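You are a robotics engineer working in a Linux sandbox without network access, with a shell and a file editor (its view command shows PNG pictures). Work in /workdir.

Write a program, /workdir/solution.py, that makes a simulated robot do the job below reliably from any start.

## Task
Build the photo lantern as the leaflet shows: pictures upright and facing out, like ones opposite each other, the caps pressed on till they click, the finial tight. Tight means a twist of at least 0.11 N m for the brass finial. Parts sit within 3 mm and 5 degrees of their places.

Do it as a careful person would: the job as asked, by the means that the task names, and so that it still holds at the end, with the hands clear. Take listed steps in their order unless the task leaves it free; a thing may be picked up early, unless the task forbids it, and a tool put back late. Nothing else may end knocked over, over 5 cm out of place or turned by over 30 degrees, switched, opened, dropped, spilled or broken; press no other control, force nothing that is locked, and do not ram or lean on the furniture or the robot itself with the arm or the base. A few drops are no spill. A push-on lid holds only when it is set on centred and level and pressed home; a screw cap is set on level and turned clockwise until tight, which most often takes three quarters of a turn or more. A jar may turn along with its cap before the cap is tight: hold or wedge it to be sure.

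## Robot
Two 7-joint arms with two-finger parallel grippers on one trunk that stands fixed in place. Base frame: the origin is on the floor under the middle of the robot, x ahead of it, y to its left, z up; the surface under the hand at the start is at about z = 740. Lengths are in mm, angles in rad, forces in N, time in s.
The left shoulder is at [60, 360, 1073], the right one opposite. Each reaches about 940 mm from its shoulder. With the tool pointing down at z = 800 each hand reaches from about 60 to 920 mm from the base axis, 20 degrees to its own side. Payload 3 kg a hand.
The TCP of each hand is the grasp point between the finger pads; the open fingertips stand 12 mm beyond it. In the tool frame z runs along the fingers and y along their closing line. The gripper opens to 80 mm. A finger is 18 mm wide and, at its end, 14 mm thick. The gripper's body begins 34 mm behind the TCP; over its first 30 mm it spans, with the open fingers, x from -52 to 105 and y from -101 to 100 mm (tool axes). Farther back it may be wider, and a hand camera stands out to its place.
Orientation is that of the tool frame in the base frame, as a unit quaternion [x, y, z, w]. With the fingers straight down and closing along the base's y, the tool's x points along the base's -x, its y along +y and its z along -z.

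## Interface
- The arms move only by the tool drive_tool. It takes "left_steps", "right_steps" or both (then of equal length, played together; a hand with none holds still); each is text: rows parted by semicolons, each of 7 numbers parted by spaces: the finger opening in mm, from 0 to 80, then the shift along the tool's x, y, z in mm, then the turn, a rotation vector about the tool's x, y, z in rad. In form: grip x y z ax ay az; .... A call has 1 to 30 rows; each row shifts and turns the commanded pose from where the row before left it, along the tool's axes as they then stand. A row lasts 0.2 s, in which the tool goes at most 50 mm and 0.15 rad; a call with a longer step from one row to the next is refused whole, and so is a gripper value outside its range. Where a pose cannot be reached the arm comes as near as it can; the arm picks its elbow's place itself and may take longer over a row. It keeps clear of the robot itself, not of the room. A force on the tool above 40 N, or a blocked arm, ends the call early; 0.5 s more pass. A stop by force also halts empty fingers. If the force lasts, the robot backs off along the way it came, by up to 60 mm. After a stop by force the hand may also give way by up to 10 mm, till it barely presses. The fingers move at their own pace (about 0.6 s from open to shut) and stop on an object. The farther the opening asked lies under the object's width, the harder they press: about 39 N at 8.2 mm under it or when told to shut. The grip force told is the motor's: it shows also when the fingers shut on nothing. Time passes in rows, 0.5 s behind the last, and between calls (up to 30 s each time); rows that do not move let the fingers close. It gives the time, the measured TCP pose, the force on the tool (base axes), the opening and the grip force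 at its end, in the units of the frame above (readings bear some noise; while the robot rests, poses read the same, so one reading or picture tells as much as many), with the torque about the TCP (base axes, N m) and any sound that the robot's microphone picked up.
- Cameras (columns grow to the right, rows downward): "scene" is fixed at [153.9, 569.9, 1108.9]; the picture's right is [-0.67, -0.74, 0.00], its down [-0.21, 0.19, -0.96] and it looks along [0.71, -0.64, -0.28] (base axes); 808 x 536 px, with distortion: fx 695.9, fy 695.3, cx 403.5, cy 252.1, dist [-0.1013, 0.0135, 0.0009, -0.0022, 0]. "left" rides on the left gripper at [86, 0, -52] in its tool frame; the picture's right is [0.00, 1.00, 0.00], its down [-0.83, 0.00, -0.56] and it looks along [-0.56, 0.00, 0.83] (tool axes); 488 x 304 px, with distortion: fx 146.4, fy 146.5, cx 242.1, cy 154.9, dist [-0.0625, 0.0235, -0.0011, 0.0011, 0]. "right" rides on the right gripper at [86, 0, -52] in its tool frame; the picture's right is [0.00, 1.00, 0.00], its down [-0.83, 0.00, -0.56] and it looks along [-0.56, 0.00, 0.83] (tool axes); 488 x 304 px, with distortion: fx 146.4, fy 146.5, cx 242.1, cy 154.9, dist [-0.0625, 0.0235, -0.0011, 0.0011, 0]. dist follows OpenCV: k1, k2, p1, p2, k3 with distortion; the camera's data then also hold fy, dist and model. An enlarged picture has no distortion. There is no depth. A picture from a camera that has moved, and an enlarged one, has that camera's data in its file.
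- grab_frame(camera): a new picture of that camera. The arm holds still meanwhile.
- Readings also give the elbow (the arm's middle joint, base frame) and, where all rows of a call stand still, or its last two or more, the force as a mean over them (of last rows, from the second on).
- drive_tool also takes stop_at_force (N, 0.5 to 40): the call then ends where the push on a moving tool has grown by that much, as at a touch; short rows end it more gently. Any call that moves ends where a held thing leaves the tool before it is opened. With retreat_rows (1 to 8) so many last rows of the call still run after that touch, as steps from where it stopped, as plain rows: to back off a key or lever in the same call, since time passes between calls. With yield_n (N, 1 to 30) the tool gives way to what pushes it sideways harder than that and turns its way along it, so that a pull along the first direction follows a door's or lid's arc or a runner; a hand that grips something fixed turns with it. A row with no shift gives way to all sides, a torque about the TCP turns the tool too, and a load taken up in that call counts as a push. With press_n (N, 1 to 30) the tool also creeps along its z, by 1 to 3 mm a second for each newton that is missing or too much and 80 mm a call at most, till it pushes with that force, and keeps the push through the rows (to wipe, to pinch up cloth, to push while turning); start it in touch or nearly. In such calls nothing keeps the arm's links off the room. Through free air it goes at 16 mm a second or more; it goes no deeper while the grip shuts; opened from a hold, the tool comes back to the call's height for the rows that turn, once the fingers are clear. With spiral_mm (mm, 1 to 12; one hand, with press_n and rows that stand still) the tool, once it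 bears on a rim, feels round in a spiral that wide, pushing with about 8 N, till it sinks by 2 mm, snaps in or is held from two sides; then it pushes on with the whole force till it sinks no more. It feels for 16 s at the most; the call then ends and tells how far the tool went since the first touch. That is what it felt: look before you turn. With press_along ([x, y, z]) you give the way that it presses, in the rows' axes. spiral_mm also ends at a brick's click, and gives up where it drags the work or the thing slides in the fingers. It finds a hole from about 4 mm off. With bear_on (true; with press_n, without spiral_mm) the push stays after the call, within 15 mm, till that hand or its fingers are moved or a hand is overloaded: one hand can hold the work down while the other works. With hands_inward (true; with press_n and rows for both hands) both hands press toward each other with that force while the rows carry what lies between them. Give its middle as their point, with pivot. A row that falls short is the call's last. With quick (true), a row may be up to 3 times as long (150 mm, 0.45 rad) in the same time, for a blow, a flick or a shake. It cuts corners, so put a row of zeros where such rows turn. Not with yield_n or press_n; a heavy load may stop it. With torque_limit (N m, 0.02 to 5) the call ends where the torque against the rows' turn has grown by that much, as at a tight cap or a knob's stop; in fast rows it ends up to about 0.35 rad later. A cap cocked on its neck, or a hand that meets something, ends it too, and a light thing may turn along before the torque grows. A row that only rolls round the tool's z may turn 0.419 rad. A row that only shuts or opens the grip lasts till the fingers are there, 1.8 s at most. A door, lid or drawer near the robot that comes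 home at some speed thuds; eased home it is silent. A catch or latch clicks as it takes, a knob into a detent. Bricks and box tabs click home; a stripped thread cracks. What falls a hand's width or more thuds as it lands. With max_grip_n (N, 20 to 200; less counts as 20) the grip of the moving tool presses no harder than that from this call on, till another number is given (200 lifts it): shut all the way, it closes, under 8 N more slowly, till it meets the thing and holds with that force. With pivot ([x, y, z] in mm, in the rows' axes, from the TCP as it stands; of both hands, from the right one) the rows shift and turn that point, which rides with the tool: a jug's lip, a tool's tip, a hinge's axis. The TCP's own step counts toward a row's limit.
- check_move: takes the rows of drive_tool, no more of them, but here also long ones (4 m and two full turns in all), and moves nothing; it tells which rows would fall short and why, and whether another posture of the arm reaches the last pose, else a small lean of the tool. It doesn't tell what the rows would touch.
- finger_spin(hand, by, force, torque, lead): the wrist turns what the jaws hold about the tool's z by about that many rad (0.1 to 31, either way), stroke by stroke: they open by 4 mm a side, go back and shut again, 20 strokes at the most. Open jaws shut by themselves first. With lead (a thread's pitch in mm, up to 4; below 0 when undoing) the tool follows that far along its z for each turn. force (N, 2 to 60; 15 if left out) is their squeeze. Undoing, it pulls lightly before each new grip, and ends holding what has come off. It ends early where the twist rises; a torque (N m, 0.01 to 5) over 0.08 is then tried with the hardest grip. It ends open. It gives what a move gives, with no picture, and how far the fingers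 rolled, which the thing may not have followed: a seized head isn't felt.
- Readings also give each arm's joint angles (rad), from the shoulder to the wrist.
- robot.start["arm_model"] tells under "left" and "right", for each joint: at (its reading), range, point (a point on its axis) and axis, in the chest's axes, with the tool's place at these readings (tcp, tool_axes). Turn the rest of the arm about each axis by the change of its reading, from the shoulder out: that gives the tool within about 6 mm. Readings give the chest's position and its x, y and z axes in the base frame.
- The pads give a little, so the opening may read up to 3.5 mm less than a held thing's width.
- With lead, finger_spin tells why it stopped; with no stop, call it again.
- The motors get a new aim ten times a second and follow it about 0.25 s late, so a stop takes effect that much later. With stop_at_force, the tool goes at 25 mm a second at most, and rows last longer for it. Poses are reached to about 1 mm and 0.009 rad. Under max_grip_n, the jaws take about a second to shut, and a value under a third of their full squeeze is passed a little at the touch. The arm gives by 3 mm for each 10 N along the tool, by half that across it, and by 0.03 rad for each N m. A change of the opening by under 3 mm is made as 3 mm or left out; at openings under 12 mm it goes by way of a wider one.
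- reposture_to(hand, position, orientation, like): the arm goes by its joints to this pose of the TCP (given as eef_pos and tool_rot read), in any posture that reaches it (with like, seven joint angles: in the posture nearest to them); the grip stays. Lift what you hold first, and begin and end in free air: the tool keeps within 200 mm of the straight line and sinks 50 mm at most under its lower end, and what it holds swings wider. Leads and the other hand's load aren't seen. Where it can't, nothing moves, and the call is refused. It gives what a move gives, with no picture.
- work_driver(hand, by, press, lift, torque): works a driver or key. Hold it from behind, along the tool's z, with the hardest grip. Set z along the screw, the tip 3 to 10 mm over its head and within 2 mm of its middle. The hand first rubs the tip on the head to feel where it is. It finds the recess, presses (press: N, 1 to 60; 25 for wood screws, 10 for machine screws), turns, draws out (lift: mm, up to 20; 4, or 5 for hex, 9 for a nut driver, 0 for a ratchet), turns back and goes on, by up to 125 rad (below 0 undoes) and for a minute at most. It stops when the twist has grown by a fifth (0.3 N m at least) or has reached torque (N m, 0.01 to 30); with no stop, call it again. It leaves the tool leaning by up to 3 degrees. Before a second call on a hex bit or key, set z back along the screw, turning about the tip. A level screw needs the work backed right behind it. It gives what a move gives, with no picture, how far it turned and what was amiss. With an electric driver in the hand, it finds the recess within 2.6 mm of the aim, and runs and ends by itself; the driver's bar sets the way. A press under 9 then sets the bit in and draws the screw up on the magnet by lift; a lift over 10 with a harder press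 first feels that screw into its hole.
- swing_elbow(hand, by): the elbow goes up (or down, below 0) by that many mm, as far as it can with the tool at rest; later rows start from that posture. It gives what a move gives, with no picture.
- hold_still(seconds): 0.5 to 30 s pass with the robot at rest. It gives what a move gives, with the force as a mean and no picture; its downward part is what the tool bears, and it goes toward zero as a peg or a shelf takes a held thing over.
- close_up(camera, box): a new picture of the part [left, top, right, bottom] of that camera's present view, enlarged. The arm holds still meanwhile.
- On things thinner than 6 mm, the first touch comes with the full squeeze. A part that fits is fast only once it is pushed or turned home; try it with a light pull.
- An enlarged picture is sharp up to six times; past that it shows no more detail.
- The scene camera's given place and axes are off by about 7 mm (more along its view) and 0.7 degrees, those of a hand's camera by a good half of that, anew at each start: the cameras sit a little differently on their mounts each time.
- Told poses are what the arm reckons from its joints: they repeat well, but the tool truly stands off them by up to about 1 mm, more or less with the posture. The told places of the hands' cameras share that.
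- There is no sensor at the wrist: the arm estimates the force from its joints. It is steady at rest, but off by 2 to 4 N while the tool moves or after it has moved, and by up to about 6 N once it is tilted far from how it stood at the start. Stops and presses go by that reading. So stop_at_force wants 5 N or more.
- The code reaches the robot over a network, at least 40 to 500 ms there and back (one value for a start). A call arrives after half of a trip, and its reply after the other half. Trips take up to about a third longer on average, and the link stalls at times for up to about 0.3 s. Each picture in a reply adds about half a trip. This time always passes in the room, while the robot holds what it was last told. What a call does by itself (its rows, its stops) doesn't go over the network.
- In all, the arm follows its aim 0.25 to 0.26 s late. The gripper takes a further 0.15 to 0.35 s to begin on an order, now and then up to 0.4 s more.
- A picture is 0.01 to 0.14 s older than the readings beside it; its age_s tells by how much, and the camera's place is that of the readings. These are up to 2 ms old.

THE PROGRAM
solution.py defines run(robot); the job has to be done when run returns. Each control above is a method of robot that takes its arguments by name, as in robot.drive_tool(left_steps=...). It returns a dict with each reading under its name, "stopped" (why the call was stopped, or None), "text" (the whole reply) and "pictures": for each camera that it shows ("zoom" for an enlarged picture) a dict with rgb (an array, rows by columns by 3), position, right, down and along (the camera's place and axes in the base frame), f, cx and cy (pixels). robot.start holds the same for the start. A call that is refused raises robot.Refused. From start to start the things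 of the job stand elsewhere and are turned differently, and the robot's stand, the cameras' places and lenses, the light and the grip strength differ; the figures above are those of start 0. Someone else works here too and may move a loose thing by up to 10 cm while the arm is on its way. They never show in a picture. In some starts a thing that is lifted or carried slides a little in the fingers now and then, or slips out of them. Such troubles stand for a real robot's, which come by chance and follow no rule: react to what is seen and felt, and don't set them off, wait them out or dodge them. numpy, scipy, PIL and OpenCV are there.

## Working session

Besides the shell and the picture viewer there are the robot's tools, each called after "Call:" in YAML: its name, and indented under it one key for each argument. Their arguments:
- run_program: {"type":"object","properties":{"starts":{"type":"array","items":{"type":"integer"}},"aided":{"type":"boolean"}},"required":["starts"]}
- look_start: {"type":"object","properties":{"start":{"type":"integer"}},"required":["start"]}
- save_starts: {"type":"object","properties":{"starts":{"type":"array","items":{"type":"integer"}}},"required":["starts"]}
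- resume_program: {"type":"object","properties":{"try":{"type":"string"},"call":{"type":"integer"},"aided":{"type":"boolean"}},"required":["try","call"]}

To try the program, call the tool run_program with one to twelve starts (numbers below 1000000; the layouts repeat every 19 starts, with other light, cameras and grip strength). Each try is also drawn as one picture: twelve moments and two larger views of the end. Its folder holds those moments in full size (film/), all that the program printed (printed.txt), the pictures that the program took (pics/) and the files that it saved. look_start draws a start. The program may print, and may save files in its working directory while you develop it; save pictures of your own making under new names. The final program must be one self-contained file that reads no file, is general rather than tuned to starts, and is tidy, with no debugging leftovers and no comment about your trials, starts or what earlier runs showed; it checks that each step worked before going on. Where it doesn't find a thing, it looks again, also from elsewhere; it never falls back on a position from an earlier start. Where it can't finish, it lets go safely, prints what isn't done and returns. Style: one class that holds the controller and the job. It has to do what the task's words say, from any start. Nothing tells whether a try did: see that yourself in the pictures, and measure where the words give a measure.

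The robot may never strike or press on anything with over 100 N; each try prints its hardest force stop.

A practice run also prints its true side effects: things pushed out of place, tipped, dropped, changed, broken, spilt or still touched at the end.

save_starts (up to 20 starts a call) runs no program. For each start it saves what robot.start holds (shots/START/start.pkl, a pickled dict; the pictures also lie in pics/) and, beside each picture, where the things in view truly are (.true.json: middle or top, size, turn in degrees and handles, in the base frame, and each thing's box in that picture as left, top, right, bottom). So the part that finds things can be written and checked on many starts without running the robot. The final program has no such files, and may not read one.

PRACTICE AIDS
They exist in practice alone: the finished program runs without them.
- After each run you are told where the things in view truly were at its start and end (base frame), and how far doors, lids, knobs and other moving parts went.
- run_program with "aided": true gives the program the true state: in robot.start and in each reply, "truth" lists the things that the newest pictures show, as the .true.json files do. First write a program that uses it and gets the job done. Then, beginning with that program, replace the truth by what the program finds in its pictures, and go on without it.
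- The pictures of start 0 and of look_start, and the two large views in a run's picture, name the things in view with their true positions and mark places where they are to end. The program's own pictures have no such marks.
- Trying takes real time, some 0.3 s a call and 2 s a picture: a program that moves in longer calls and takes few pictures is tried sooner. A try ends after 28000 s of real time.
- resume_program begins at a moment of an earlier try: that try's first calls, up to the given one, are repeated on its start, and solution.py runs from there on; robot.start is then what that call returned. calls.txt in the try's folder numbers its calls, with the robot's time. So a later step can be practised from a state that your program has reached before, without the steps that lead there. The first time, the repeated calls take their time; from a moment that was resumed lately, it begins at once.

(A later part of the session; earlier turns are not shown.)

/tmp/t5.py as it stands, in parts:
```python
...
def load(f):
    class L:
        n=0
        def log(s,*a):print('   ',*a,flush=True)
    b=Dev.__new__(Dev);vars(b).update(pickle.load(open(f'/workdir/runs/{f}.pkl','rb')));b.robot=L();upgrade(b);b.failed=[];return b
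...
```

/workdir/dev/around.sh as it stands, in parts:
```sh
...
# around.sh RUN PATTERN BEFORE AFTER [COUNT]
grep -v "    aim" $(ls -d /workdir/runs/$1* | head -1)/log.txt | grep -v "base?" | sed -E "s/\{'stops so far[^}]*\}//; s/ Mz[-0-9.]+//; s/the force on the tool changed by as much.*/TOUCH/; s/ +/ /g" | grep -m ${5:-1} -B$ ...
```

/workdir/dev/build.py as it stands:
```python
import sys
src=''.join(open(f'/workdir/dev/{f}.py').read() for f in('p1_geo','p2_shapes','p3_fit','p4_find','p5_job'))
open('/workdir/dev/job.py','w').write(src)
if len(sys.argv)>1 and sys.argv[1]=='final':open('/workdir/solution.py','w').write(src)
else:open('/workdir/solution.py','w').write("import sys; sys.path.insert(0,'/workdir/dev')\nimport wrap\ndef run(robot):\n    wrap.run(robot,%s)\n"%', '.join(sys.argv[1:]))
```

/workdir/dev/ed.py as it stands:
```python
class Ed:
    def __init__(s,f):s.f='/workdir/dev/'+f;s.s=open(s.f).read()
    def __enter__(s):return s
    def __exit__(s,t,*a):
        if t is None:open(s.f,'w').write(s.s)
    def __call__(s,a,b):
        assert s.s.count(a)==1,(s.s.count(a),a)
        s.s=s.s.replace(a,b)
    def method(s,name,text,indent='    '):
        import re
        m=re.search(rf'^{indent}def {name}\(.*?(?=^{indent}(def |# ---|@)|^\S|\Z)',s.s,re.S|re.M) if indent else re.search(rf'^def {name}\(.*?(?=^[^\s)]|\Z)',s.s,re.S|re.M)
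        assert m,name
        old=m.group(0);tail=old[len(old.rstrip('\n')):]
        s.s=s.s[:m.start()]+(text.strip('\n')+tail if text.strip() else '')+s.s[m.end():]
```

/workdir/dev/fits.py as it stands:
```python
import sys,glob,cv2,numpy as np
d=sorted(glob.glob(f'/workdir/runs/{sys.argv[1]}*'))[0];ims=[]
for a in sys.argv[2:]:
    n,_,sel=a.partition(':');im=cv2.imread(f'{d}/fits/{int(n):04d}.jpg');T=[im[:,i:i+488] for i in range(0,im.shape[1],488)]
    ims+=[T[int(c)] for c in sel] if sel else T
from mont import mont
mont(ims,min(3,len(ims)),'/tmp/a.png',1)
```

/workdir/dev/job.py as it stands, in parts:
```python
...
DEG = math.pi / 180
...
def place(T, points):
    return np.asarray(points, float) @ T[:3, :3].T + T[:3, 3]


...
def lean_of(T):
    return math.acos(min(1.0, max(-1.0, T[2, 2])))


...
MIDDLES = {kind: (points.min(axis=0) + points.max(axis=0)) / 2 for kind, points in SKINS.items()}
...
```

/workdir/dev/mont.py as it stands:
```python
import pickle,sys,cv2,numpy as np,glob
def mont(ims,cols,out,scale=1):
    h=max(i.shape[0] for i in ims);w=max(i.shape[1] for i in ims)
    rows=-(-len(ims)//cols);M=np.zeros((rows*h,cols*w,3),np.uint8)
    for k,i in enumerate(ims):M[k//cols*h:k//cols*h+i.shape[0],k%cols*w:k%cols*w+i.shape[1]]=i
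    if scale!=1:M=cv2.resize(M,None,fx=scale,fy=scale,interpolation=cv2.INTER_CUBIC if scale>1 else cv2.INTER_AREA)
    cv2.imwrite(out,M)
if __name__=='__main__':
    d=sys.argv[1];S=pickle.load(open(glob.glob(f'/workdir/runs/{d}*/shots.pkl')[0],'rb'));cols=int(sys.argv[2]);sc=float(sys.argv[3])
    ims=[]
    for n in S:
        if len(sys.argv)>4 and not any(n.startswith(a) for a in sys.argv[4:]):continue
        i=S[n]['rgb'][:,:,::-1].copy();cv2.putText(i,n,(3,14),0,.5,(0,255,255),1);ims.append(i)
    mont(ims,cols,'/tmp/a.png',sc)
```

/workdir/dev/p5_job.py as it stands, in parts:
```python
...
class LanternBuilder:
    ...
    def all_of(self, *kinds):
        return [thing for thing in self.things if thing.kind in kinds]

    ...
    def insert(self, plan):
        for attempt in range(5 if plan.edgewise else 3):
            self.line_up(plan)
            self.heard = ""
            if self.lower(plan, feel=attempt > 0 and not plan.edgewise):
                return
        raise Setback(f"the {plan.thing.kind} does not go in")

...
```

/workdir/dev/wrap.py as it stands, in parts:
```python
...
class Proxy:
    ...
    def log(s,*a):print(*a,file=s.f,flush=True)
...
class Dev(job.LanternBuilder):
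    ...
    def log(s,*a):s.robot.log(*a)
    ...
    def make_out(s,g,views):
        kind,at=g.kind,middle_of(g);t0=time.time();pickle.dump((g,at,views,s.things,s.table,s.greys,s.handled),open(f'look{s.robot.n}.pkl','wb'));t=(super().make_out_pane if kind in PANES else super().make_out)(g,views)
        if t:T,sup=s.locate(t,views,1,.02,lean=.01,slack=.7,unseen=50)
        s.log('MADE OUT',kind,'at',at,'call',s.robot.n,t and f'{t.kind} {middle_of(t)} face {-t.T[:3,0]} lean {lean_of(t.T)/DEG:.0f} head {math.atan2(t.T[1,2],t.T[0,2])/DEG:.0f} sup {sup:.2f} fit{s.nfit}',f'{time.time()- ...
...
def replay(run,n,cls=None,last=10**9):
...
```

View /tmp/a.png

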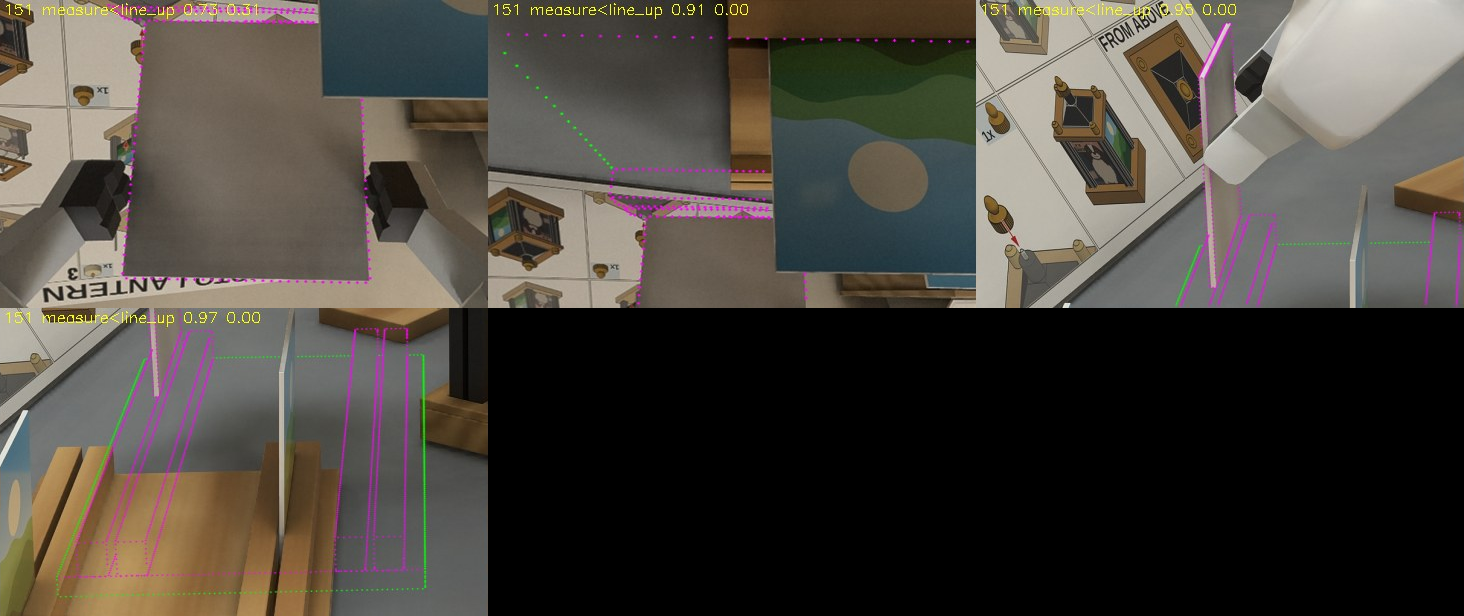

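```bash
cd /workdir/dev; grep -E "^#|^STOCK|^DROP|^SETUP|^PLAN" ../runs/049_start157/log.txt | awk '/^#1[01][0-9][0-9] |^#12|^#9[0-9][0-9] /{on=1} /^#13/{on=0} on' | grep -vE "swing_to<travel<(survey|examine|park)|set_grip<travel<travel<(survey|examine)" | sed -E 's/^STOCK.*(rack\([^)]*\)).*/STOCK \1/; s/ Mz[-0-9.]+//; s/\{.stop_at_force.: ([0-9]+)\}/S\1/; s/ +/ /g; s/ t[0-9.]+//; s/<relocate.* n/ n/' | cut -c1-150 | head -100
```

```text
#120 r swing_to<travel<travel<calibrate_on_base<get_ready<get_ready n1 p[693.8,-36.1,964.7] F[-1.1,-0.1,1.4] w79.9/0.1 q1.52,-0.27 
#121 r swing_to<travel<travel<calibrate_on_base<get_ready<get_ready n1 p[698.0,-56.3,964.5] F[-1.8,1.8,0.5] w79.9/0.1 q1.55,-1.10 
#124 r swing_to<travel<travel<park<calibrate_on_base<get_ready n1 p[648.8,-188.3,1052.2] F[-2.6,1.0,0.0] w79.9/0.1 q1.89,-0.47 
#125 r swing_to<travel<travel<park<calibrate_on_base<get_ready n1 p[600.4,-319.0,1140.1] F[-0.1,0.0,1.1] w79.9/0.0 q1.96,0.09 
#126 l swing_to<travel<travel<calibrate_on_base<get_ready<get_ready n1 p[523.2,224.6,1148.4] F[-0.7,1.5,0.1] w79.9/0.0 q2.26,0.33 
#127 l swing_to<travel<travel<calibrate_on_base<get_ready<get_ready n1 p[575.9,119.4,1056.0] F[-0.3,-0.4,1.1] w79.9/0.1 q2.25,0.63 
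#128 l swing_to<travel<travel<calibrate_on_base<get_ready<get_ready n1 p[629.0,14.2,964.7] F[-1.3,0.9,1.3] w79.9/0.0 q2.02,1.09 
#900 l travel<travel<set_down n5 p[770.2,154.5,919.1] F[-0.9,-0.5,-1.1] w78.4/17.3 q1.48,-0.59 
#901 l swing_to<travel<travel<set_down n1 p[710.0,233.3,909.7] F[-2.7,0.1,-1.1] w78.4/17.3 q1.85,-1.45 
#902 l swing_to<travel<travel<set_down n1 p[648.3,311.6,900.5] F[-2.1,-0.1,-1.3] w78.4/17.2 q1.96,-2.19 
#903 l set_down n9 p[648.6,311.9,764.0] F[-0.9,0.3,-1.3] w78.4/17.1 q1.91,-2.30 
#904 l set_down n8 S7 p[649.0,311.8,755.1] F[-2.4,0.2,1.4] w78.4/17.2 q1.90,-2.31 stopped in row 7 (left hand): the force on the tool changed by as mu
#905 l set_grip<let_go<set_down n2 {'max_grip_n': 200} p[649.0,311.8,755.1] F[-2.5,0.1,0.9] w79.9/0.1 q1.90,-2.31 
#906 l let_go<set_down n4 p[649.0,311.5,785.2] F[-0.6,0.9,0.9] w79.9/0.1 q1.93,-2.28 
#907 l travel<travel<examine<seek n5 p[648.4,311.9,900.1] F[-0.1,0.2,-0.3] w79.9/0.0 q1.96,-2.17 
#908 l swing_to<travel<travel<examine<seek n1 p[641.7,298.7,900.0] F[-0.5,-0.6,0.0] w79.9/0.0 q2.17,-1.57 
#909 l swing_to<travel<travel<examine<seek n1 p[633.9,285.8,900.2] F[1.0,0.4,-1.2] w79.9/0.0 q2.26,-0.61 
#910 l swing_to<travel<travel<examine<seek n1 p[626.2,273.3,899.8] F[-0.2,0.8,0.0] w79.9/0.1 q2.22,0.29 
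#911 l swing_to<travel<travel<examine<seek n1 p[618.4,259.6,899.8] F[1.3,-0.5,-0.2] w79.9/0.0 q2.15,0.91 
#913 l swing_to<travel<travel<examine<seek n1 p[616.6,276.7,899.5] F[0.5,0.2,0.1] w79.9/0.0 q2.17,0.27 
#914 l swing_to<travel<travel<examine<seek n1 p[613.9,293.8,900.2] F[-0.5,0.1,-0.4] w79.9/0.0 q2.19,-0.36 
#916 l swing_to<travel<travel<examine<seek n1 p[629.3,301.9,899.8] F[0.7,-1.4,-1.5] w79.9/0.0 q2.13,-0.99 
#917 l swing_to<travel<travel<examine<seek n1 p[644.5,309.6,899.3] F[-0.7,0.5,0.2] w79.9/0.1 q2.08,-1.62 
#919 l swing_to<travel<travel<examine<seek n1 p[657.3,297.4,899.7] F[-0.6,-0.1,-0.8] w79.9/0.2 q2.03,-2.20 
#920 l swing_to<travel<travel<examine<seek n1 p[670.3,285.8,899.9] F[-0.6,0.7,-0.7] w79.9/0.1 q1.97,-2.80 
SETUP dog left cost 6.5 yaw -105 tilt -45 at [631.26 244.76 756.8 ] str 528 bend 0 > yaw -6 tilt 45 at [836.2 202.06 824.3 ] str 606 bend 13 lean 90 r
#922 l swing_to<travel<travel<reach_for<grasp<take n1 p[660.1,276.3,900.2] F[0.5,0.2,1.1] w79.9/0.1 q2.12,-2.31 
#923 l swing_to<travel<travel<reach_for<grasp<take n1 p[650.6,265.0,900.1] F[-0.1,-0.5,0.6] w79.9/0.1 q2.16,-1.62 
#924 l swing_to<travel<travel<reach_for<grasp<take n1 p[640.8,255.5,900.4] F[0.4,1.6,0.7] w79.9/0.0 q2.12,-1.11 
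#925 l swing_to<travel<travel<reach_for<grasp<take n1 p[631.5,244.6,900.6] F[0.5,2.9,-1.3] w79.9/0.0 q2.00,-0.83 
#927 l reach_for<grasp<take n5 S15 p[631.4,244.4,769.5] F[-1.3,2.2,-0.4] w79.9/0.0 q1.91,-0.66 
#929 l straddle<reach_for<grasp<take n1 S9 p[634.9,242.4,766.0] F[-2.1,2.6,-1.8] w79.9/0.2 q1.86,-0.74 
#930 l straddle<reach_for<grasp<take n17 S13 p[628.8,244.6,755.0] F[-0.4,2.8,-0.5] w79.9/0.0 q1.90,-0.65 
#931 l straddle<reach_for<grasp<take n4 S7 p[628.6,244.5,754.8] F[-0.6,2.7,-0.3] w79.9/0.1 q1.90,-0.64 stopped in row 4 (left hand): the force on the 
#932 l set_grip<grasp<take n2 {'max_grip_n': 20} p[628.6,244.5,754.8] F[-0.6,2.7,-0.3] w78.1/17.4 q1.90,-0.64 
#933 l take n6 p[628.6,244.4,774.4] F[-1.2,1.1,-2.5] w78.1/17.5 q1.92,-0.66 
#934 l travel<travel<line_up<insert n5 p[628.0,244.3,901.1] F[0.6,1.9,-0.2] w78.1/17.4 q2.00,-0.83 
#935 l swing_to<travel<travel<line_up<insert n1 p[658.6,238.1,916.9] F[-0.5,1.8,-1.6] w78.1/16.7 q1.82,-0.90 
#936 l swing_to<travel<travel<line_up<insert n1 p[688.7,231.9,932.5] F[-0.4,0.2,0.1] w78.1/17.0 q1.68,-0.90 
#937 l swing_to<travel<travel<line_up<insert n1 p[718.4,226.4,944.9] F[0.2,-0.5,0.2] w78.1/17.2 q1.62,-0.81 
#938 l swing_to<travel<travel<line_up<insert n1 p[748.7,219.4,954.0] F[-0.4,0.2,0.8] w78.1/17.7 q1.63,-0.70 
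#939 l swing_to<travel<travel<line_up<insert n1 p[779.0,214.2,960.8] F[-1.2,0.3,0.3] w78.1/17.3 q1.69,-0.57 
#940 l swing_to<travel<travel<line_up<insert n1 p[808.1,207.9,963.5] F[-1.3,-0.1,1.1] w78.1/17.7 q1.73,-0.39 
#941 l swing_to<travel<travel<line_up<insert n1 p[839.0,201.7,962.5] F[-1.3,0.5,0.6] w78.1/16.6 q1.67,0.61 
#949 l line_up<insert n6 p[838.3,201.5,862.8] F[-2.0,-0.3,0.8] w78.0/16.5 q1.61,0.67 
#950 l line_up<insert n1 S9 p[838.8,202.3,846.0] F[0.4,1.3,-0.4] w78.0/16.9 q1.59,0.68 
#951 l line_up<insert n1 p[838.6,202.2,845.8] F[0.4,1.5,-0.3] w78.0/17.3 q1.59,0.68 
#959 l lower<insert n1 S7 p[838.7,202.1,841.7] F[-0.1,1.1,0.2] w78.0/17.2 q1.58,0.68 
#960 l lower<insert n13 S7 p[838.6,202.1,825.5] F[-1.7,1.2,4.1] w78.1/17.4 q1.56,0.68 
#961 l lower<insert n1 p[838.6,202.1,825.5] F[-1.9,1.2,4.3] w78.1/17.1 q1.56,0.68 
#968 l set_grip<let_go n2 {'max_grip_n': 200} p[838.8,201.9,823.3] F[-1.1,0.3,0.4] w79.9/0.1 q1.56,0.69 
#969 l let_go n5 p[838.8,202.1,853.6] F[-0.3,0.6,-0.1] w79.9/0.0 q1.60,0.67 
#970 l travel<travel<examine<seek n4 p[838.6,202.2,930.2] F[-1.5,2.3,-0.1] w79.9/0.0 q1.66,0.61 
#971 l swing_to<travel<travel<examine<seek n1 p[834.3,195.7,920.4] F[-1.6,0.5,0.0] w79.9/0.1 q1.54,0.72 
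#972 l swing_to<travel<travel<examine<seek n1 p[829.4,189.1,910.2] F[0.9,-0.6,-0.1] w79.9/0.0 q1.29,0.77 
#973 l swing_to<travel<travel<examine<seek n1 p[823.8,182.8,900.3] F[0.1,-0.2,-0.6] w79.9/0.0 q0.97,0.91 
#975 l swing_to<travel<travel<examine<seek n1 p[825.6,200.0,899.9] F[0.0,-1.2,-1.2] w79.9/0.1 q0.99,0.27 
#976 l swing_to<travel<travel<examine<seek n1 p[827.3,216.9,899.5] F[0.3,0.9,-0.8] w79.9/0.1 q1.00,-0.36 
#978 l swing_to<travel<travel<examine<seek n1 p[830.8,224.7,900.0] F[-0.4,0.8,-1.1] w79.9/0.0 q0.98,-0.98 
#979 l swing_to<travel<travel<examine<seek n1 p[833.7,234.1,900.3] F[0.1,1.1,-1.2] w79.9/0.1 q0.97,-1.59 
#981 l swing_to<travel<travel<examine<seek n1 p[833.3,223.8,900.4] F[-0.3,-0.8,-0.4] w79.9/0.0 q0.96,-2.20 
#982 l swing_to<travel<travel<examine<seek n1 p[833.3,214.1,899.8] F[0.1,-0.2,1.8] w79.9/0.1 q0.94,-2.81 
PLAN dog left cost 11.9 from [852.23 200.43 748.12] seat [45. -0. 24.] tilt 10 spot [ 0. -18. 85.89] yaw -95>-66 stretch 702 657 lean 6 (1.5s)
#984 l set_grip<travel<travel<reach_for<grasp n2 {'max_grip_n': 200} p[833.4,214.2,899.8] F[0.1,-0.3,1.8] w11.9/0.1 q0.94,-2.81 
#985 l swing_to<travel<travel<reach_for<grasp<take n1 p[830.6,221.6,900.6] F[-0.5,0.1,0.9] w11.9/0.0 q0.96,-2.21 
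#986 l swing_to<travel<travel<reach_for<grasp<take n1 p[863.3,221.8,901.3] F[-0.3,-1.8,-0.9] w11.9/0.0 q0.86,-1.61 
#988 l swing_to<travel<travel<reach_for<grasp<take n1 p[857.5,218.2,901.2] F[0.0,0.7,0.2] w11.9/0.1 q1.02,-1.61 
#990 l reach_for<grasp<take n2 S15 p[857.5,217.8,855.7] F[0.5,-0.4,0.0] w11.9/0.1 q1.01,-1.62 
#992 l reach_for<grasp<take n2 S9 p[857.8,217.8,834.0] F[-0.9,0.3,0.4] w11.9/0.1 q0.99,-1.62 
#993 l set_grip<grasp<take n2 {'max_grip_n': 200} p[857.7,217.6,835.3] F[0.9,-0.5,2.8] w1.5/29.0 q0.98,-1.62 
#994 l take n6 p[857.5,217.6,854.5] F[-0.2,-0.7,-2.1] w1.3/28.9 q1.01,-1.62 
#995 l travel<travel<line_up<insert n5 p[858.0,217.6,971.9] F[-0.3,0.2,-1.2] w1.3/29.1 q0.95,-1.58 
#996 l swing_to<travel<travel<line_up<insert n1 p[810.2,133.0,971.1] F[-1.0,-0.8,-0.7] w1.3/28.7 q1.18,-1.21 
#997 l swing_to<travel<travel<line_up<insert n1 p[763.6,47.3,971.8] F[0.0,0.3,0.5] w1.3/28.8 q1.27,-0.84 
#1005 l line_up<insert n2 S9 p[763.7,48.0,943.5] F[-1.1,-0.9,1.0] w1.3/29.0 q1.29,-0.84 
#1006 l line_up<insert n1 p[763.7,47.9,943.6] F[-1.0,-0.8,1.0] w1.3/29.0 q1.29,-0.84 
#1014 l line_up<insert n1 S9 p[763.1,49.0,942.2] F[-0.7,-0.8,1.0] w1.3/29.0 q1.30,-0.85 
#1015 l line_up<insert n1 p[763.1,48.9,942.3] F[-0.7,-0.9,1.0] w1.3/28.8 q1.30,-0.85 
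#1023 l lower<insert n1 S7 p[763.1,48.9,940.7] F[0.4,-0.9,0.3] w1.3/28.6 q1.30,-0.85 
#1024 l lower<insert n7 S7 p[763.7,48.8,931.5] F[-1.7,-2.5,0.1] w1.3/28.9 q1.30,-0.85 
#1025 l lower<insert n15 S7 p[763.1,48.8,856.5] F[0.6,0.4,0.4] w1.3/29.3 q1.31,-0.86 
#1026 l lower<insert n6 S7 p[763.4,48.6,850.5] F[-1.5,-1.0,3.7] w1.3/29.0 q1.31,-0.86 
#1027 l lower<insert n1 p[763.4,48.6,850.5] F[-1.2,-1.2,3.7] w1.3/29.0 q1.31,-0.86 
#1034 l set_grip<let_go<finish n2 {'max_grip_n': 200} p[763.6,48.5,848.2] F[-1.9,-0.1,0.9] w12.3/0.0 q1.31,-0.86 
#1035 l let_go<finish n4 p[763.1,48.4,878.4] F[-1.6,-0.2,0.3] w12.3/0.0 q1.32,-0.86 
PLAN hills left cost 5.9 from [776.1 321.71 748.12] seat [ -0. -45. 24.] tilt 10 spot [ 0. 18. 85.89] yaw -96>24 stretch 632 672 lean 1 (3.7s)
#1042 l travel<travel<reach_for<grasp n3 p[762.8,48.6,898.7] F[0.1,-1.7,1.3] w12.3/0.0 q1.32,-0.85 
#1043 l swing_to<travel<travel<reach_for<grasp<take n1 p[729.9,197.8,899.4] F[0.2,-1.6,-0.6] w12.3/0.0 q1.70,-1.35 
#1044 l swing_to<travel<travel<reach_for<grasp<take n1 p[697.6,347.8,899.4] F[-0.5,-0.7,-0.5] w12.3/0.0 q1.86,-1.85 
#1047 l swing_to<travel<travel<survey<find_base<take_stock n1 p[658.7,268.3,964.4] F[-0.3,1.6,0.6] w79.9/0.0 q2.09,-0.85 
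#1048 l swing_to<travel<travel<survey<find_base<take_stock n1 p[620.7,189.6,1029.5] F[0.4,-0.1,0.6] w79.9/0.0 q2.15,0.37 
#1055 l swing_to<travel<travel<park<survey<find_base n1 p[545.7,259.6,1135.3] F[-0.9,-1.6,1.1] w79.9/0.1 q2.21,0.21 
#1056 l swing_to<travel<travel<park<survey<find_base n1 p[469.8,330.2,1239.5] F[0.3,1.3,0.9] w79.9/0.0 q2.11,0.07 
#1057 r swing_to<travel<travel<survey<find_base<take_stock n1 p[620.3,-190.4,1029.8] F[-0.9,-2.1,1.2] w79.8/0.1 q2.15,0.38 
STOCK rack(827,258,748,-4|0.00)
#1064 r swing_to<travel<travel<park<examine<seek n1 p[600.3,-319.3,1139.5] F[-1.3,-0.7,2.4] w79.8/0.0 q1.96,0.08 
#1065 l swing_to<travel<travel<examine<seek n1 p[594.0,317.6,1126.6] F[-0.1,-0.5,0.4] w79.9/0.0 q2.01,0.35 
#1066 l swing_to<travel<travel<examine<seek n1 p[716.8,304.5,1013.1] F[-0.8,0.7,0.6] w79.9/0.0 q1.70,0.63 
#1067 l swing_to<travel<travel<examine<seek n1 p[840.5,291.1,899.0] F[-0.1,1.0,-0.2] w79.9/0.1 q0.97,0.90 
#1069 l swing_to<travel<travel<examine<seek n1 p[842.6,307.9,899.6] F[0.6,-0.9,-0.4] w79.9/0.0 q0.97,0.27 
```

```bash
cd /workdir/dev; grep -E "follow|REPORT|MADE OUT post|SETUP post" ../runs/049_start156/log.txt | grep -B6 "post is not where" | sed -E 's/ +/ /g' | cut -c1-170 | head -60;  grep -E "follow|REPORT|MADE OUT post|SETUP post" ../runs/049_start152/log.txt | grep -B5 "post is not where" | sed -E 's/ +/ /g' | cut -c1-170 | head -30; ls ../runs/049_start157 | grep -v -E "^(state|look|setup)"
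```

```text
 fit71 locate<follow 0.98 r0.98/82 r0.97/80 thing=[ 0.09 -0.03 -0.26 -0. -0. -3.35]
REPORT Setback: the post has slipped out. | call 316
MADE OUT post at [822. -72. 749.3] call 366 post [821.97 -78.36 748.54] face [-0.01 0. 1. ] lean 90 head -76 sup 0.66 fit72 48s
SETUP post right cost 62.9 yaw 99 tilt 20 at [818.58 -78.88 760.73] str 682 bend 0 > yaw -30 tilt 20 at [700. 140. 764.2] str 711 bend 0 lean 90 None (8s)
 fit73 locate<follow 0.29 r0.29/82 thing=[-6.11 -6.79 -0. 0. -0. 2.01]
 fit74 locate<follow 0.43 r0.43/63 thing=[-0.07 -0.16 -0. 0. 0. 1.47]
REPORT Setback: the post is not where it was. | call 370
MADE OUT post at [821.97 -78.36 748.54] call 400 post [821.84 -78.53 748.64] face [-0.01 -0. 1. ] lean 90 head -76 sup 0.69 fit75 1s
SETUP post right cost 64.8 yaw 99 tilt 20 at [813.74 -60.63 760.7 ] str 683 bend 0 > yaw -30 tilt 20 at [700. 140. 764.2] str 711 bend 0 lean 90 None (4s)
 fit76 locate<follow 0.30 r0.30/73 thing=[-7.02 -3.12 -0. 0. -0. 0.92]
 fit77 locate<follow 0.25 r0.25/55 thing=[ 0.24 -1.14 -0.01 0. -0. 2.01]
REPORT Setback: the post is not where it was. | call 404
MADE OUT post at [821.84 -78.53 748.64] call 434 post [821.88 -78.32 748.63] face [-0.01 -0. 1. ] lean 90 head 104 sup 0.68 fit78 2s
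 fit79 locate<follow 1.00 l1.00/88 thing=[ 1.38 0.05 0.06 -0. -0. -0.18]
 fit80 locate<follow 0.99 l1.00/88 l0.98/111 thing=[-0.04 0.04 0.04 -0. -0. -0.35]
SETUP post right cost 60.0 yaw 101 tilt 10 at [818.9 -78.92 759.79] str 683 bend 0 > yaw 150 tilt 10 at [ 700. -160. 763.2] str 615 bend 0 lean 90 None (3s)
 fit81 locate<follow 0.29 r0.29/110 thing=[-7.18 -3.15 -0. -0. -0. 0.48]
 fit82 locate<follow 0.47 r0.47/80 thing=[-0.28 0.08 0. -0. 0. 0.01]
REPORT Setback: the post is not where it was. | call 473
 fit80 locate<follow 0.52 r0.53/86 r0.51/67 thing=[ -0.14 -0.53 0.04 0. -0. -12.14]
MADE OUT post at [673.68 123.96 750.7 ] call 780 post [682.52 141.81 748.84] face [0. 0. 1.] lean 90 head -179 sup 0.78 fit80 18s
SETUP post left cost 36.3 yaw -42 tilt -5 at [670.36 -83. 753.85] str 692 bend 0 > yaw -120 tilt -5 at [620. 220. 753.84] str 498 bend 0 lean 90 None (2s)
 fit81 locate<follow 0.09 l0.09/90 thing=[-0.71 -7.6 0. 0. 0. 12.11]
 fit82 locate<follow 0.01 l0.01/89 thing=[-1.35 -1.35 -0. 0. -0. 12.06]
REPORT Setback: the post is not where it was. | call 784
calls.txt
film
film.png
fits
log.txt
pics
printed.txt
rec.txt
solution.py
```

```bash
cd /workdir/dev; python3 fits.py 049_start156 72:012 73 74 82; cat ../runs/049_start157/printed.txt | head
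```

```text
gave up hills
The lantern is built.
```

View /tmp/a.png

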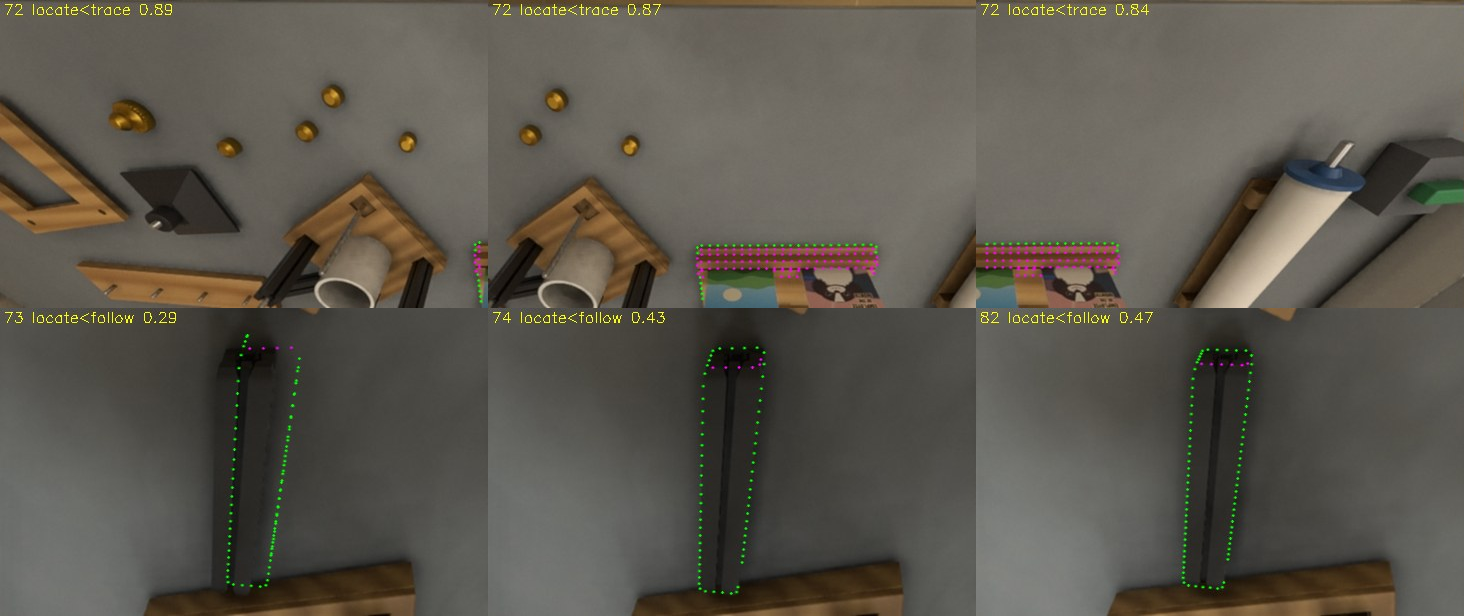

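```bash
cd /workdir/dev; grep -H "MADE OUT post" ../runs/04[3-9]*/log.txt | sed -E 's/.*runs\/([^/]*)\/log.txt:MADE OUT post at/\1/; s/ +/ /g; s/face \[[^]]*\]//; s/([0-9]{2,3})\.[0-9]+/\1/g' | awk '{n++; if ($0 ~ /None/) m++} END{print n, m}'; cat /tmp/r.py; cat lk.py; cat p2_shapes.py | sed -n 1,125p
```

```text
150 51
import sys;sys.path.insert(0,'/workdir/dev')
from wrap import *
b=replay('046_start144',0,last=19)
import sys;sys.path.insert(0,'/workdir/dev')
from wrap import *
from mont import mont
class B(job.LanternBuilder):
    def __init__(s):s.hands=[]
ims=[];cols=3
for a in sys.argv[1:]:
  for f in sorted(glob.glob(f'/workdir/runs/{a}.pkl')):
    g,at,views,things,table,*more=pickle.load(open(f,'rb'));b=B();b.things=[t for t in things if t.kind in SHAPES];b.base=b.all_of("base")[0];b.table=table
    if isinstance(g,str):g=item(g,upright(*at[:2],table+8*(g in PANES)))
    kind=g.kind
    if more:b.greys,b.handled=more
    t0=time.time();t=(b.make_out_pane if kind in PANES else b.make_out)(g,views);cols=max(cols,len(views))
    print(f[14:-4],kind,at[:2].round(),t and f'{t.kind} {middle_of(t).round()} face {-t.T[:3,0]} lean {lean_of(t.T)/DEG:.0f} head {math.atan2(t.T[1,2],t.T[0,2])/DEG:.0f} sup {b.locate(t,views,1,.02,lean=.01,unseen=50)[1]:.2f}',f'{time.time()-t0:.0f}s',flush=True)
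    ims.append([draw(v,[(b.sight(v,t,[]),t.T)] if t else [],f[14:-4]) for v in views])
ims=[i for r in ims for i in r+[r[0]*0]*(cols-len(r))]
mont(ims,cols if len(ims)<21 else 2*cols,'/tmp/a.png',.6 if len(ims)<21 else .4)
# ---------------------------------------------------------------- the kit and the hands (mm)

ROD = 45.0
CORNERS = [(ROD, ROD), (ROD, -ROD), (-ROD, ROD), (-ROD, -ROD)]
DECK, POCKET_FLOOR, ROD_TOP = 24.0, 20.0, 128.0
POST_TOP = POCKET_FLOOR + 92
FRAME_TOP = POST_TOP + 8
NECK_TOP = FRAME_TOP + 38
CAP_TOP, GROOVE = 15.2, 14.0

SHAPES = {
    "base": [merge(loft([(2, 64), (DECK, 64)], WARM, True, rims=[1]),
                   *[loft([(DECK, 9.75)], WARM, True, at) for at in CORNERS]),
             merge(loft([(DECK, 23.9), (31.3, 23.9)], DARK), loft([(31.3, 19.75)], DARK)),
             *[loft([(DECK, 2.5), (ROD_TOP - 1.5, 2.5), (ROD_TOP, 1.5)], PLAIN, at=at, rims=[2], sides=[0])
               for at in CORNERS]],
    "light": [loft([(1.5, 18.9), (22.4, 18.55)], PALE, rims=[1]), loft([(1.5, 18.7)], PLAIN),
              loft([(22.5, 2), (28.5, 3.7), (39.5, 0.6)], PLAIN, rims=[], sides=[1])],
    "tube": [merge(loft([(0, 28), (70, 28)], PALE), loft([(70, 24.9)], PALE))],
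    "post": [loft([(0, 8.3), (3, 9.1), (89, 9.1), (92, 8.3)], DARK, True, rims=[0, 3])],
    "pane": [block((-1.2, 1.2), (-39.4, 39.4), (0, 86), edges=True)],
    "frame": [merge(*[block(x, y, (0, 8), WARM) for wide, bar in [((-58, 58), (33, 58)), ((-58, 58), (-58, -33))]
                      for x, y in ((wide, bar), (bar, wide))],
                    loft([(0, 58), (8, 58)], WARM, True, solid=False), loft([(8, 33), (0, 33)], WARM, True),
                    *[loft([(8, 3.05)], WARM, at=at) for at in CORNERS])],
    "cap": [loft([(0, 7.4), (12.2, 7.4), (CAP_TOP, 4)], PLAIN)],
    "roof": [merge(loft([(0, 30.5), (2, 32), (7, 32), (7, 36.5), (10.2, 36.5), (30, 11)], DARK, True,
                        rims=[0, 3, 4], sides=[3, 4]),
                   loft([(30, 10.8), (45.2, 10.8)], DARK, rims=[1])),
             loft([(45.2, 2.9), (53.2, 2.9)], PLAIN, rims=[])],
    "finial": [loft([(0, 12), (10.2, 12), (10.2, 9.3), (13.3, 4), (19.2, 7.3), (26.3, 3.7)], PLAIN,
                    rims=[0, 1, 5], sides=[0, 4])],
    "rack": [block((-64.5, 64.5), (-108, 108), (-8, 0), WARM, True),
             *[block(sorted((x + 1.6 * s, x + 12 * s)), (-108, 108), (0, GROOVE), edges=True)
               for x in (-45, 45) for s in (1, -1)]],
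    "board": [block((-28, 28), (-28, 28), (-12, 0)), loft([(0, 2.5), (20, 2.5)], PLAIN)],
    "leaflet": [block((0, 2), (-225, 225), (0, 300))],
}
SHAPES["dog"] = SHAPES["hills"] = SHAPES["pane"]
LEAFLET_LEAN = 0.45

CAMERA_MOUNT = pose((86, 0, -52))
CAMERA_MOUNT[:3, :3] = Rotation.from_matrix([[0, -0.8268, -0.5625], [1, 0, 0], [0, -0.5625, 0.8268]]).as_matrix()
FINGER_TIP = 11.5


def hand_boxes(opening):
    """The hand in the tool frame as boxes of x, y and z spans; the first four are the fingers."""
    w = opening / 2
    fingers = [((-x, x), sorted((s * (w + near), s * (w + far))), z) for s in (1, -1)
               for x, near, far, z in ((9, 0, 14.5, (-6, FINGER_TIP)), (10.5, 7, 26, (-34, -6)))]
    return np.array(fingers + [((-21, 21), (-102, 102), (-60, -34)), ((-31, 31), (-102, 102), (-105, -60)),
                               ((-53, -25), (-30, 30), (-97, -52)), ((25, 80), (-6, 6), (-105, -66)),
                               ((72, 108), (-15, 15), (-90, -46)), ((-48, 48), (-48, 48), (-260, -105))], float)


def finger_depth(tilt):
    """How far the fingers reach below the TCP at a tilt in degrees."""
    return FINGER_TIP * math.cos(tilt * DEG) + 9 * abs(math.sin(tilt * DEG))


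def hand_corners(opening):
    return np.array([corner for box in hand_boxes(opening) for corner in itertools.product(*box)])


def hand_shape(opening, own_view):
    """What of a hand can hide things from its own camera, or from another one."""
    return [block(*box) for box in hand_boxes(opening)[:4 if own_view else None]]


def finger_marks(opening):
    """The two faces of each dark finger pad that a hand's camera sees, with their clear edges."""
    parts = []
    for s in (1, -1):
        def at(x, y, z):
            return x, s * (opening / 2 + y), z
        front = block((8.75, 8.8), sorted((s * opening / 2, s * (opening / 2 + 9.45))), (-6.3, 9.2), DARK)
        front.lines = [(at(8.8, 9.45, -4.5), at(8.8, 9.45, 8)), (at(8.8, 2, 9.2), at(8.8, 8, 9.2))]
        back = block((-8.1, 8.8), sorted((s * opening / 2, s * (opening / 2 + 8.1))), (-6.3, -6.25), DARK)
        back.lines = [(at(7, 8.1, -6.3), at(-7, 8.1, -6.3)), (at(-8.1, 1.5, -6.3), at(-8.1, 7, -6.3))]
        parts += [front, back]
    return parts


def skin(shape):
    """Points all over a shape's surface, for clearance checks."""
    points = [edge_points(part, np.array([0.0, 0.0, 1e4]), 4.0)[0] for part in shape]
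    for part in shape:
        for planes, (x, y, r, k) in zip(np.array(part.planes, float), part.cones):
            z0, z1 = -planes[0, 3], planes[1, 3]
            step = 4.0 if z1 - z0 < 150 else 12.0
            for z in np.linspace(z0, z1, 2 + int((z1 - z0) / step)):
                if r < 1e3:
                    layers = [loft([(z, r + k * z)], PLAIN, at=(x, y))]
                else:
                    halves = planes[[2, 4], 3] - (x, y) - planes[[2, 4], 2] * z
                    insets = np.arange(0, max(halves.min() - 8, 1) if z == z1 else 1, 12)
                    layers = [loft([(z, halves[0] - inset)], PLAIN, True, (x, y), halves[1] - inset) for inset in insets]
                points += [edge_points(layer, None, step + 2)[0] for layer in layers]
    return np.vstack(points)


SKINS = {kind: skin(shape) for kind, shape in SHAPES.items()}
MIDDLES = {kind: (points.min(axis=0) + points.max(axis=0)) / 2 for kind, points in SKINS.items()}


def resting(kind, lean):
    """The pose of a thing that rests at this lean, with its middle over the origin."""
    T = pose(turn=(0, lean * DEG, 0))
    return pose((*-place(T, MIDDLES[kind])[:2], -place(T, SKINS[kind])[:, 2].min(initial=0))) @ T


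def box_distance(boxes, points, way):
    """Least distance from boxes to points that pass by them along a way; below zero inside one."""
    spans, points = boxes.transpose(1, 2, 0)[..., None].astype(np.float32), points.T.astype(np.float32)
    ahead = np.maximum(spans[2] - points[2], 0)
    outside = [np.abs(at + ahead * float(rate) - (low + high) / 2) - (high - low) / 2
               for at, rate, (low, high) in zip(points, way / way[2], spans)]
    worst = float(functools.reduce(np.maximum, outside).min(initial=math.inf))
    return worst if worst < 0 else math.sqrt(sum(np.maximum(d, 0) ** 2 for d in outside).min(initial=math.inf))
```

```bash
cd /workdir/dev; cp -r bak5 bak6; cp p*.py wrap.py bak6/; python3 - <<'E'
from ed import Ed
with Ed('p3_fit.py') as e:
    e("""    slope = np.gradient(profile, axis=1)
""","""    shade = np.clip(profile[:, half - 4:half + 5, :1].mean(axis=1, keepdims=True) / FULL_LIGHT, 0.5, 1)
    slope = np.gradient(profile, axis=1) / shade
""")
    e("""def make_view(""","""FULL_LIGHT = 80.0


def make_view(""")
    e('''"""How strong an edge the picture shows at each pixel across the shape's expected edges."""''','''"""How strong an edge the picture shows at each pixel across the shape's expected edges; more in the shade."""''')
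E
python3 build.py
cat > /tmp/g.py <<'E'
import sys,re;sys.path.insert(0,'/workdir/dev')
from wrap import *
job.FULL_LIGHT=float(sys.argv[1])
L=[]
for f in sorted(glob.glob('/workdir/runs/04[5-9]*/log.txt')):
    for l in open(f):
        if l.startswith('MADE OUT post'):
            n=re.search(r'call (\d+)',l)[1];m=re.search(r'sup ([\d.]+)',l)
            L.append((f[:-7]+f'look{n}.pkl',float(m[1]) if m else 0))
low=[x for x in L if 0<x[1]<.72];no=[x for x in L if x[1]==0];hi=[x for x in L if x[1]>=.72]
print(len(low),len(no),len(hi))
class B(job.LanternBuilder):
    def __init__(s):s.hands=[];s.best=(0,None)
    def locate(s,*a,**k):
        r=super().locate(*a,**k)
        if r[1]>s.best[0]:s.best=(r[1],r[0])
        return r
for f,old in low[:16]+no[::2][:16]+hi[::12][:4]:
    g,at,views,things,table,*more=pickle.load(open(f,'rb'));b=B();b.things=things;b.base=b.all_of("base")[0];b.table=table;b.greys,b.handled=more
    b.make_out(g,views);T=b.best[1]
    print(f[14:-4],f'{old:.2f} {b.best[0]:.2f}',place(T,MIDDLES['post']).round().astype(int),f'{lean_of(T)/DEG:.0f}',flush=True)
E
(timeout 570 python3 /tmp/g.py 1 > /tmp/g1.txt &  timeout 570 python3 /tmp/g.py 80 > /tmp/g2.txt; wait); paste /tmp/g1.txt <(cut -d' ' -f3- /tmp/g2.txt)
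```

```text
32 36 46	46
046_start143/look428 0.60 0.60 [ 835 -302  792] 16	0.59 [ 836 -302  793] 16
046_start145/look381 0.56 0.57 [805 -80 749] 90	0.61 [805 -80 749] 90
046_start151/look266 0.63 0.65 [ 894 -204  798] 0	0.65 [ 894 -204  798] 0
046_start151/look308 0.63 0.66 [ 894 -204  798] 0	0.63 [ 894 -204  798] 0
046_start151/look337 0.68 0.68 [ 890 -148  798] 0	0.69 [ 890 -148  798] 0
046_start151/look347 0.56 0.58 [ 890 -149  787] 0	0.39 [ 880 -154  796] 1
049_start152/look254 0.58 0.62 [ 936 -102  756] 99	0.62 [ 936 -102  756] 99
049_start152/look339 0.57 0.60 [ 937 -102  755] 99	0.60 [ 937 -102  755] 99
049_start152/look487 0.55 0.56 [ 937 -102  756] 81	0.55 [ 937 -102  756] 81
049_start152/look497 0.62 0.63 [745 -86 749] 90	0.65 [745 -86 749] 90
049_start152/look524 0.55 0.55 [ 689 -101  750] 90	0.58 [ 689 -101  750] 90
049_start152/look571 0.61 0.61 [ 945 -114  755] 83	0.61 [ 945 -114  755] 83
049_start152/look581 0.62 0.62 [745 -86 749] 89	0.64 [745 -86 749] 90
049_start152/look591 0.57 0.57 [ 690 -100  749] 90	0.61 [ 690 -100  749] 90
049_start152/look635 0.61 0.61 [ 945 -114  755] 83	0.61 [ 945 -114  755] 83
049_start152/look645 0.68 0.68 [745 -86 749] 90	0.69 [745 -86 749] 90
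046_start151/look256 0.00 0.29 [ 916 -168  763] 85	0.30 [ 909 -183  767] 65
046_start151/look525 0.00 0.29 [913 -53 782] 90	0.27 [929  -4 787] 48
046_start151/look566 0.00 0.30 [833 464 763] 90	0.31 [837 464 763] 90
046_start151/look607 0.00 0.24 [ 920 -157  782] 21	0.25 [ 922 -169  779] 21
046_start151/look663 0.00 0.35 [ 928 -187  763] 90	0.35 [ 928 -187  763] 90
046_start151/look701 0.00 0.27 [ 871 -188  750] 92	0.15 [ 902 -211  789] 25
046_start151/look740 0.00 0.28 [929 -37 768] 50	0.27 [928 -39 769] 50
046_start151/look797 0.00 0.27 [862 -58 749] 90	0.34 [861 -59 750] 87
046_start151/look835 0.00 0.26 [ 915 -185  796] 21	0.27 [ 870 -188  750] 90
046_start151/look877 0.00 0.29 [846 464 764] 91	0.29 [846 464 764] 91
049_start152/look225 0.00 0.32 [ 866 -147  776] 1	0.29 [ 858 -140  788] 1
049_start152/look477 0.00 0.24 [720 -12 802] 17	0.26 [720 -12 802] 17
049_start153/look454 0.00 0.49 [ 832 -122  749] 90	0.52 [ 832 -122  749] 89
049_start155/look478 0.00 0.29 [748 -33 778] 0	0.32 [748 -33 783] 0
049_start155/look520 0.00 0.39 [ 878 -189  761] 90	0.39 [ 878 -189  761] 90
049_start155/look561 0.00 0.31 [692  53 773] 90	0.31 [685  57 789] 81
046_start140/look226 0.77 0.77 [ 842 -149  798] 0	0.77 [ 842 -149  798] 0
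046_start142/look668 0.77 0.77 [ 940 -272  748] 90	0.77 [ 940 -272  748] 90
046_start145/look590 0.78 0.78 [627 136 786] 0	0.78 [627 136 786] 0
049_start152/look368 0.74 0.74 [742 -88 749] 90	0.75 [742 -88 749] 90
```

```bash
cd /workdir/dev; grep -n "FULL_LIGHT" p3_fit.py; grep -E "^====" ../runs/049_start156/log.txt | head -12 | cut -c1-30 | tr '\n' ';'; cat > /tmp/r.py <<'E'
import sys;sys.path.insert(0,'/workdir/dev')
from wrap import *
job.FULL_LIGHT=80.
b=replay('049_start156',int(sys.argv[1]),last=int(sys.argv[2]))
E
```

```text
3:FULL_LIGHT = 80.0
70:    shade = np.clip(profile[:, half - 4:half + 5, :1].mean(axis=1, keepdims=True) / FULL_LIGHT, 0.5, 1)
==== light call 87 real 95 cpu;==== tube call 127 real 147 cp;==== post call 172 real 200 cp;==== post call 224 real 274 cp;==== post call 265 real 342 cp;==== post call 305 real 406 cp;==== post call 339 real 453 cp;==== post call 391 real 576 cp;==== post call 425 real 626 cp;==== dog call 494 real 825 cpu;==== dog call 562 real 1064 cp;==== dog call 625 real 1192 cp;
```

```bash
cd /workdir/dev; python3 /tmp/r.py 339 372 | tail -1; grep -E "follow|MADE|REPORT" ../runs/rep/log.txt | cut -c1-150; python3 /tmp/r.py 391 406 | tail -1; grep -E "follow|MADE|REPORT" ../runs/rep/log.txt | cut -c1-150
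```

```text
END 371 reposture_to drive_tool
MADE OUT post at [822.  -72.  749.3] call 366 post [821.99 -78.38 748.5 ] face [-0.01  0.01  1.  ] lean 89 head -76 sup 0.68 fit72 20s
  fit73 locate<follow 0.29 r0.29/82 thing=[-6.11 -6.91  0.    0.    0.    3.64]
  fit74 locate<follow 0.54 r0.54/63 thing=[-0.06 -0.18 -0.    0.    0.    3.34]
END 407 reposture_to reposture_to
MADE OUT post at [821.97 -78.36 748.54] call 400 post [821.81 -78.55 748.69] face [-0.01 -0.    1.  ] lean 90 head -76 sup 0.70 fit75 0s
  fit76 locate<follow 0.32 r0.32/73 thing=[-7.01 -3.13 -0.   -0.   -0.    0.63]
  fit77 locate<follow 0.45 r0.45/55 thing=[ 0.26 -1.19 -0.01  0.   -0.    1.58]
REPORT Setback: the post is not where it was. | call 404
```

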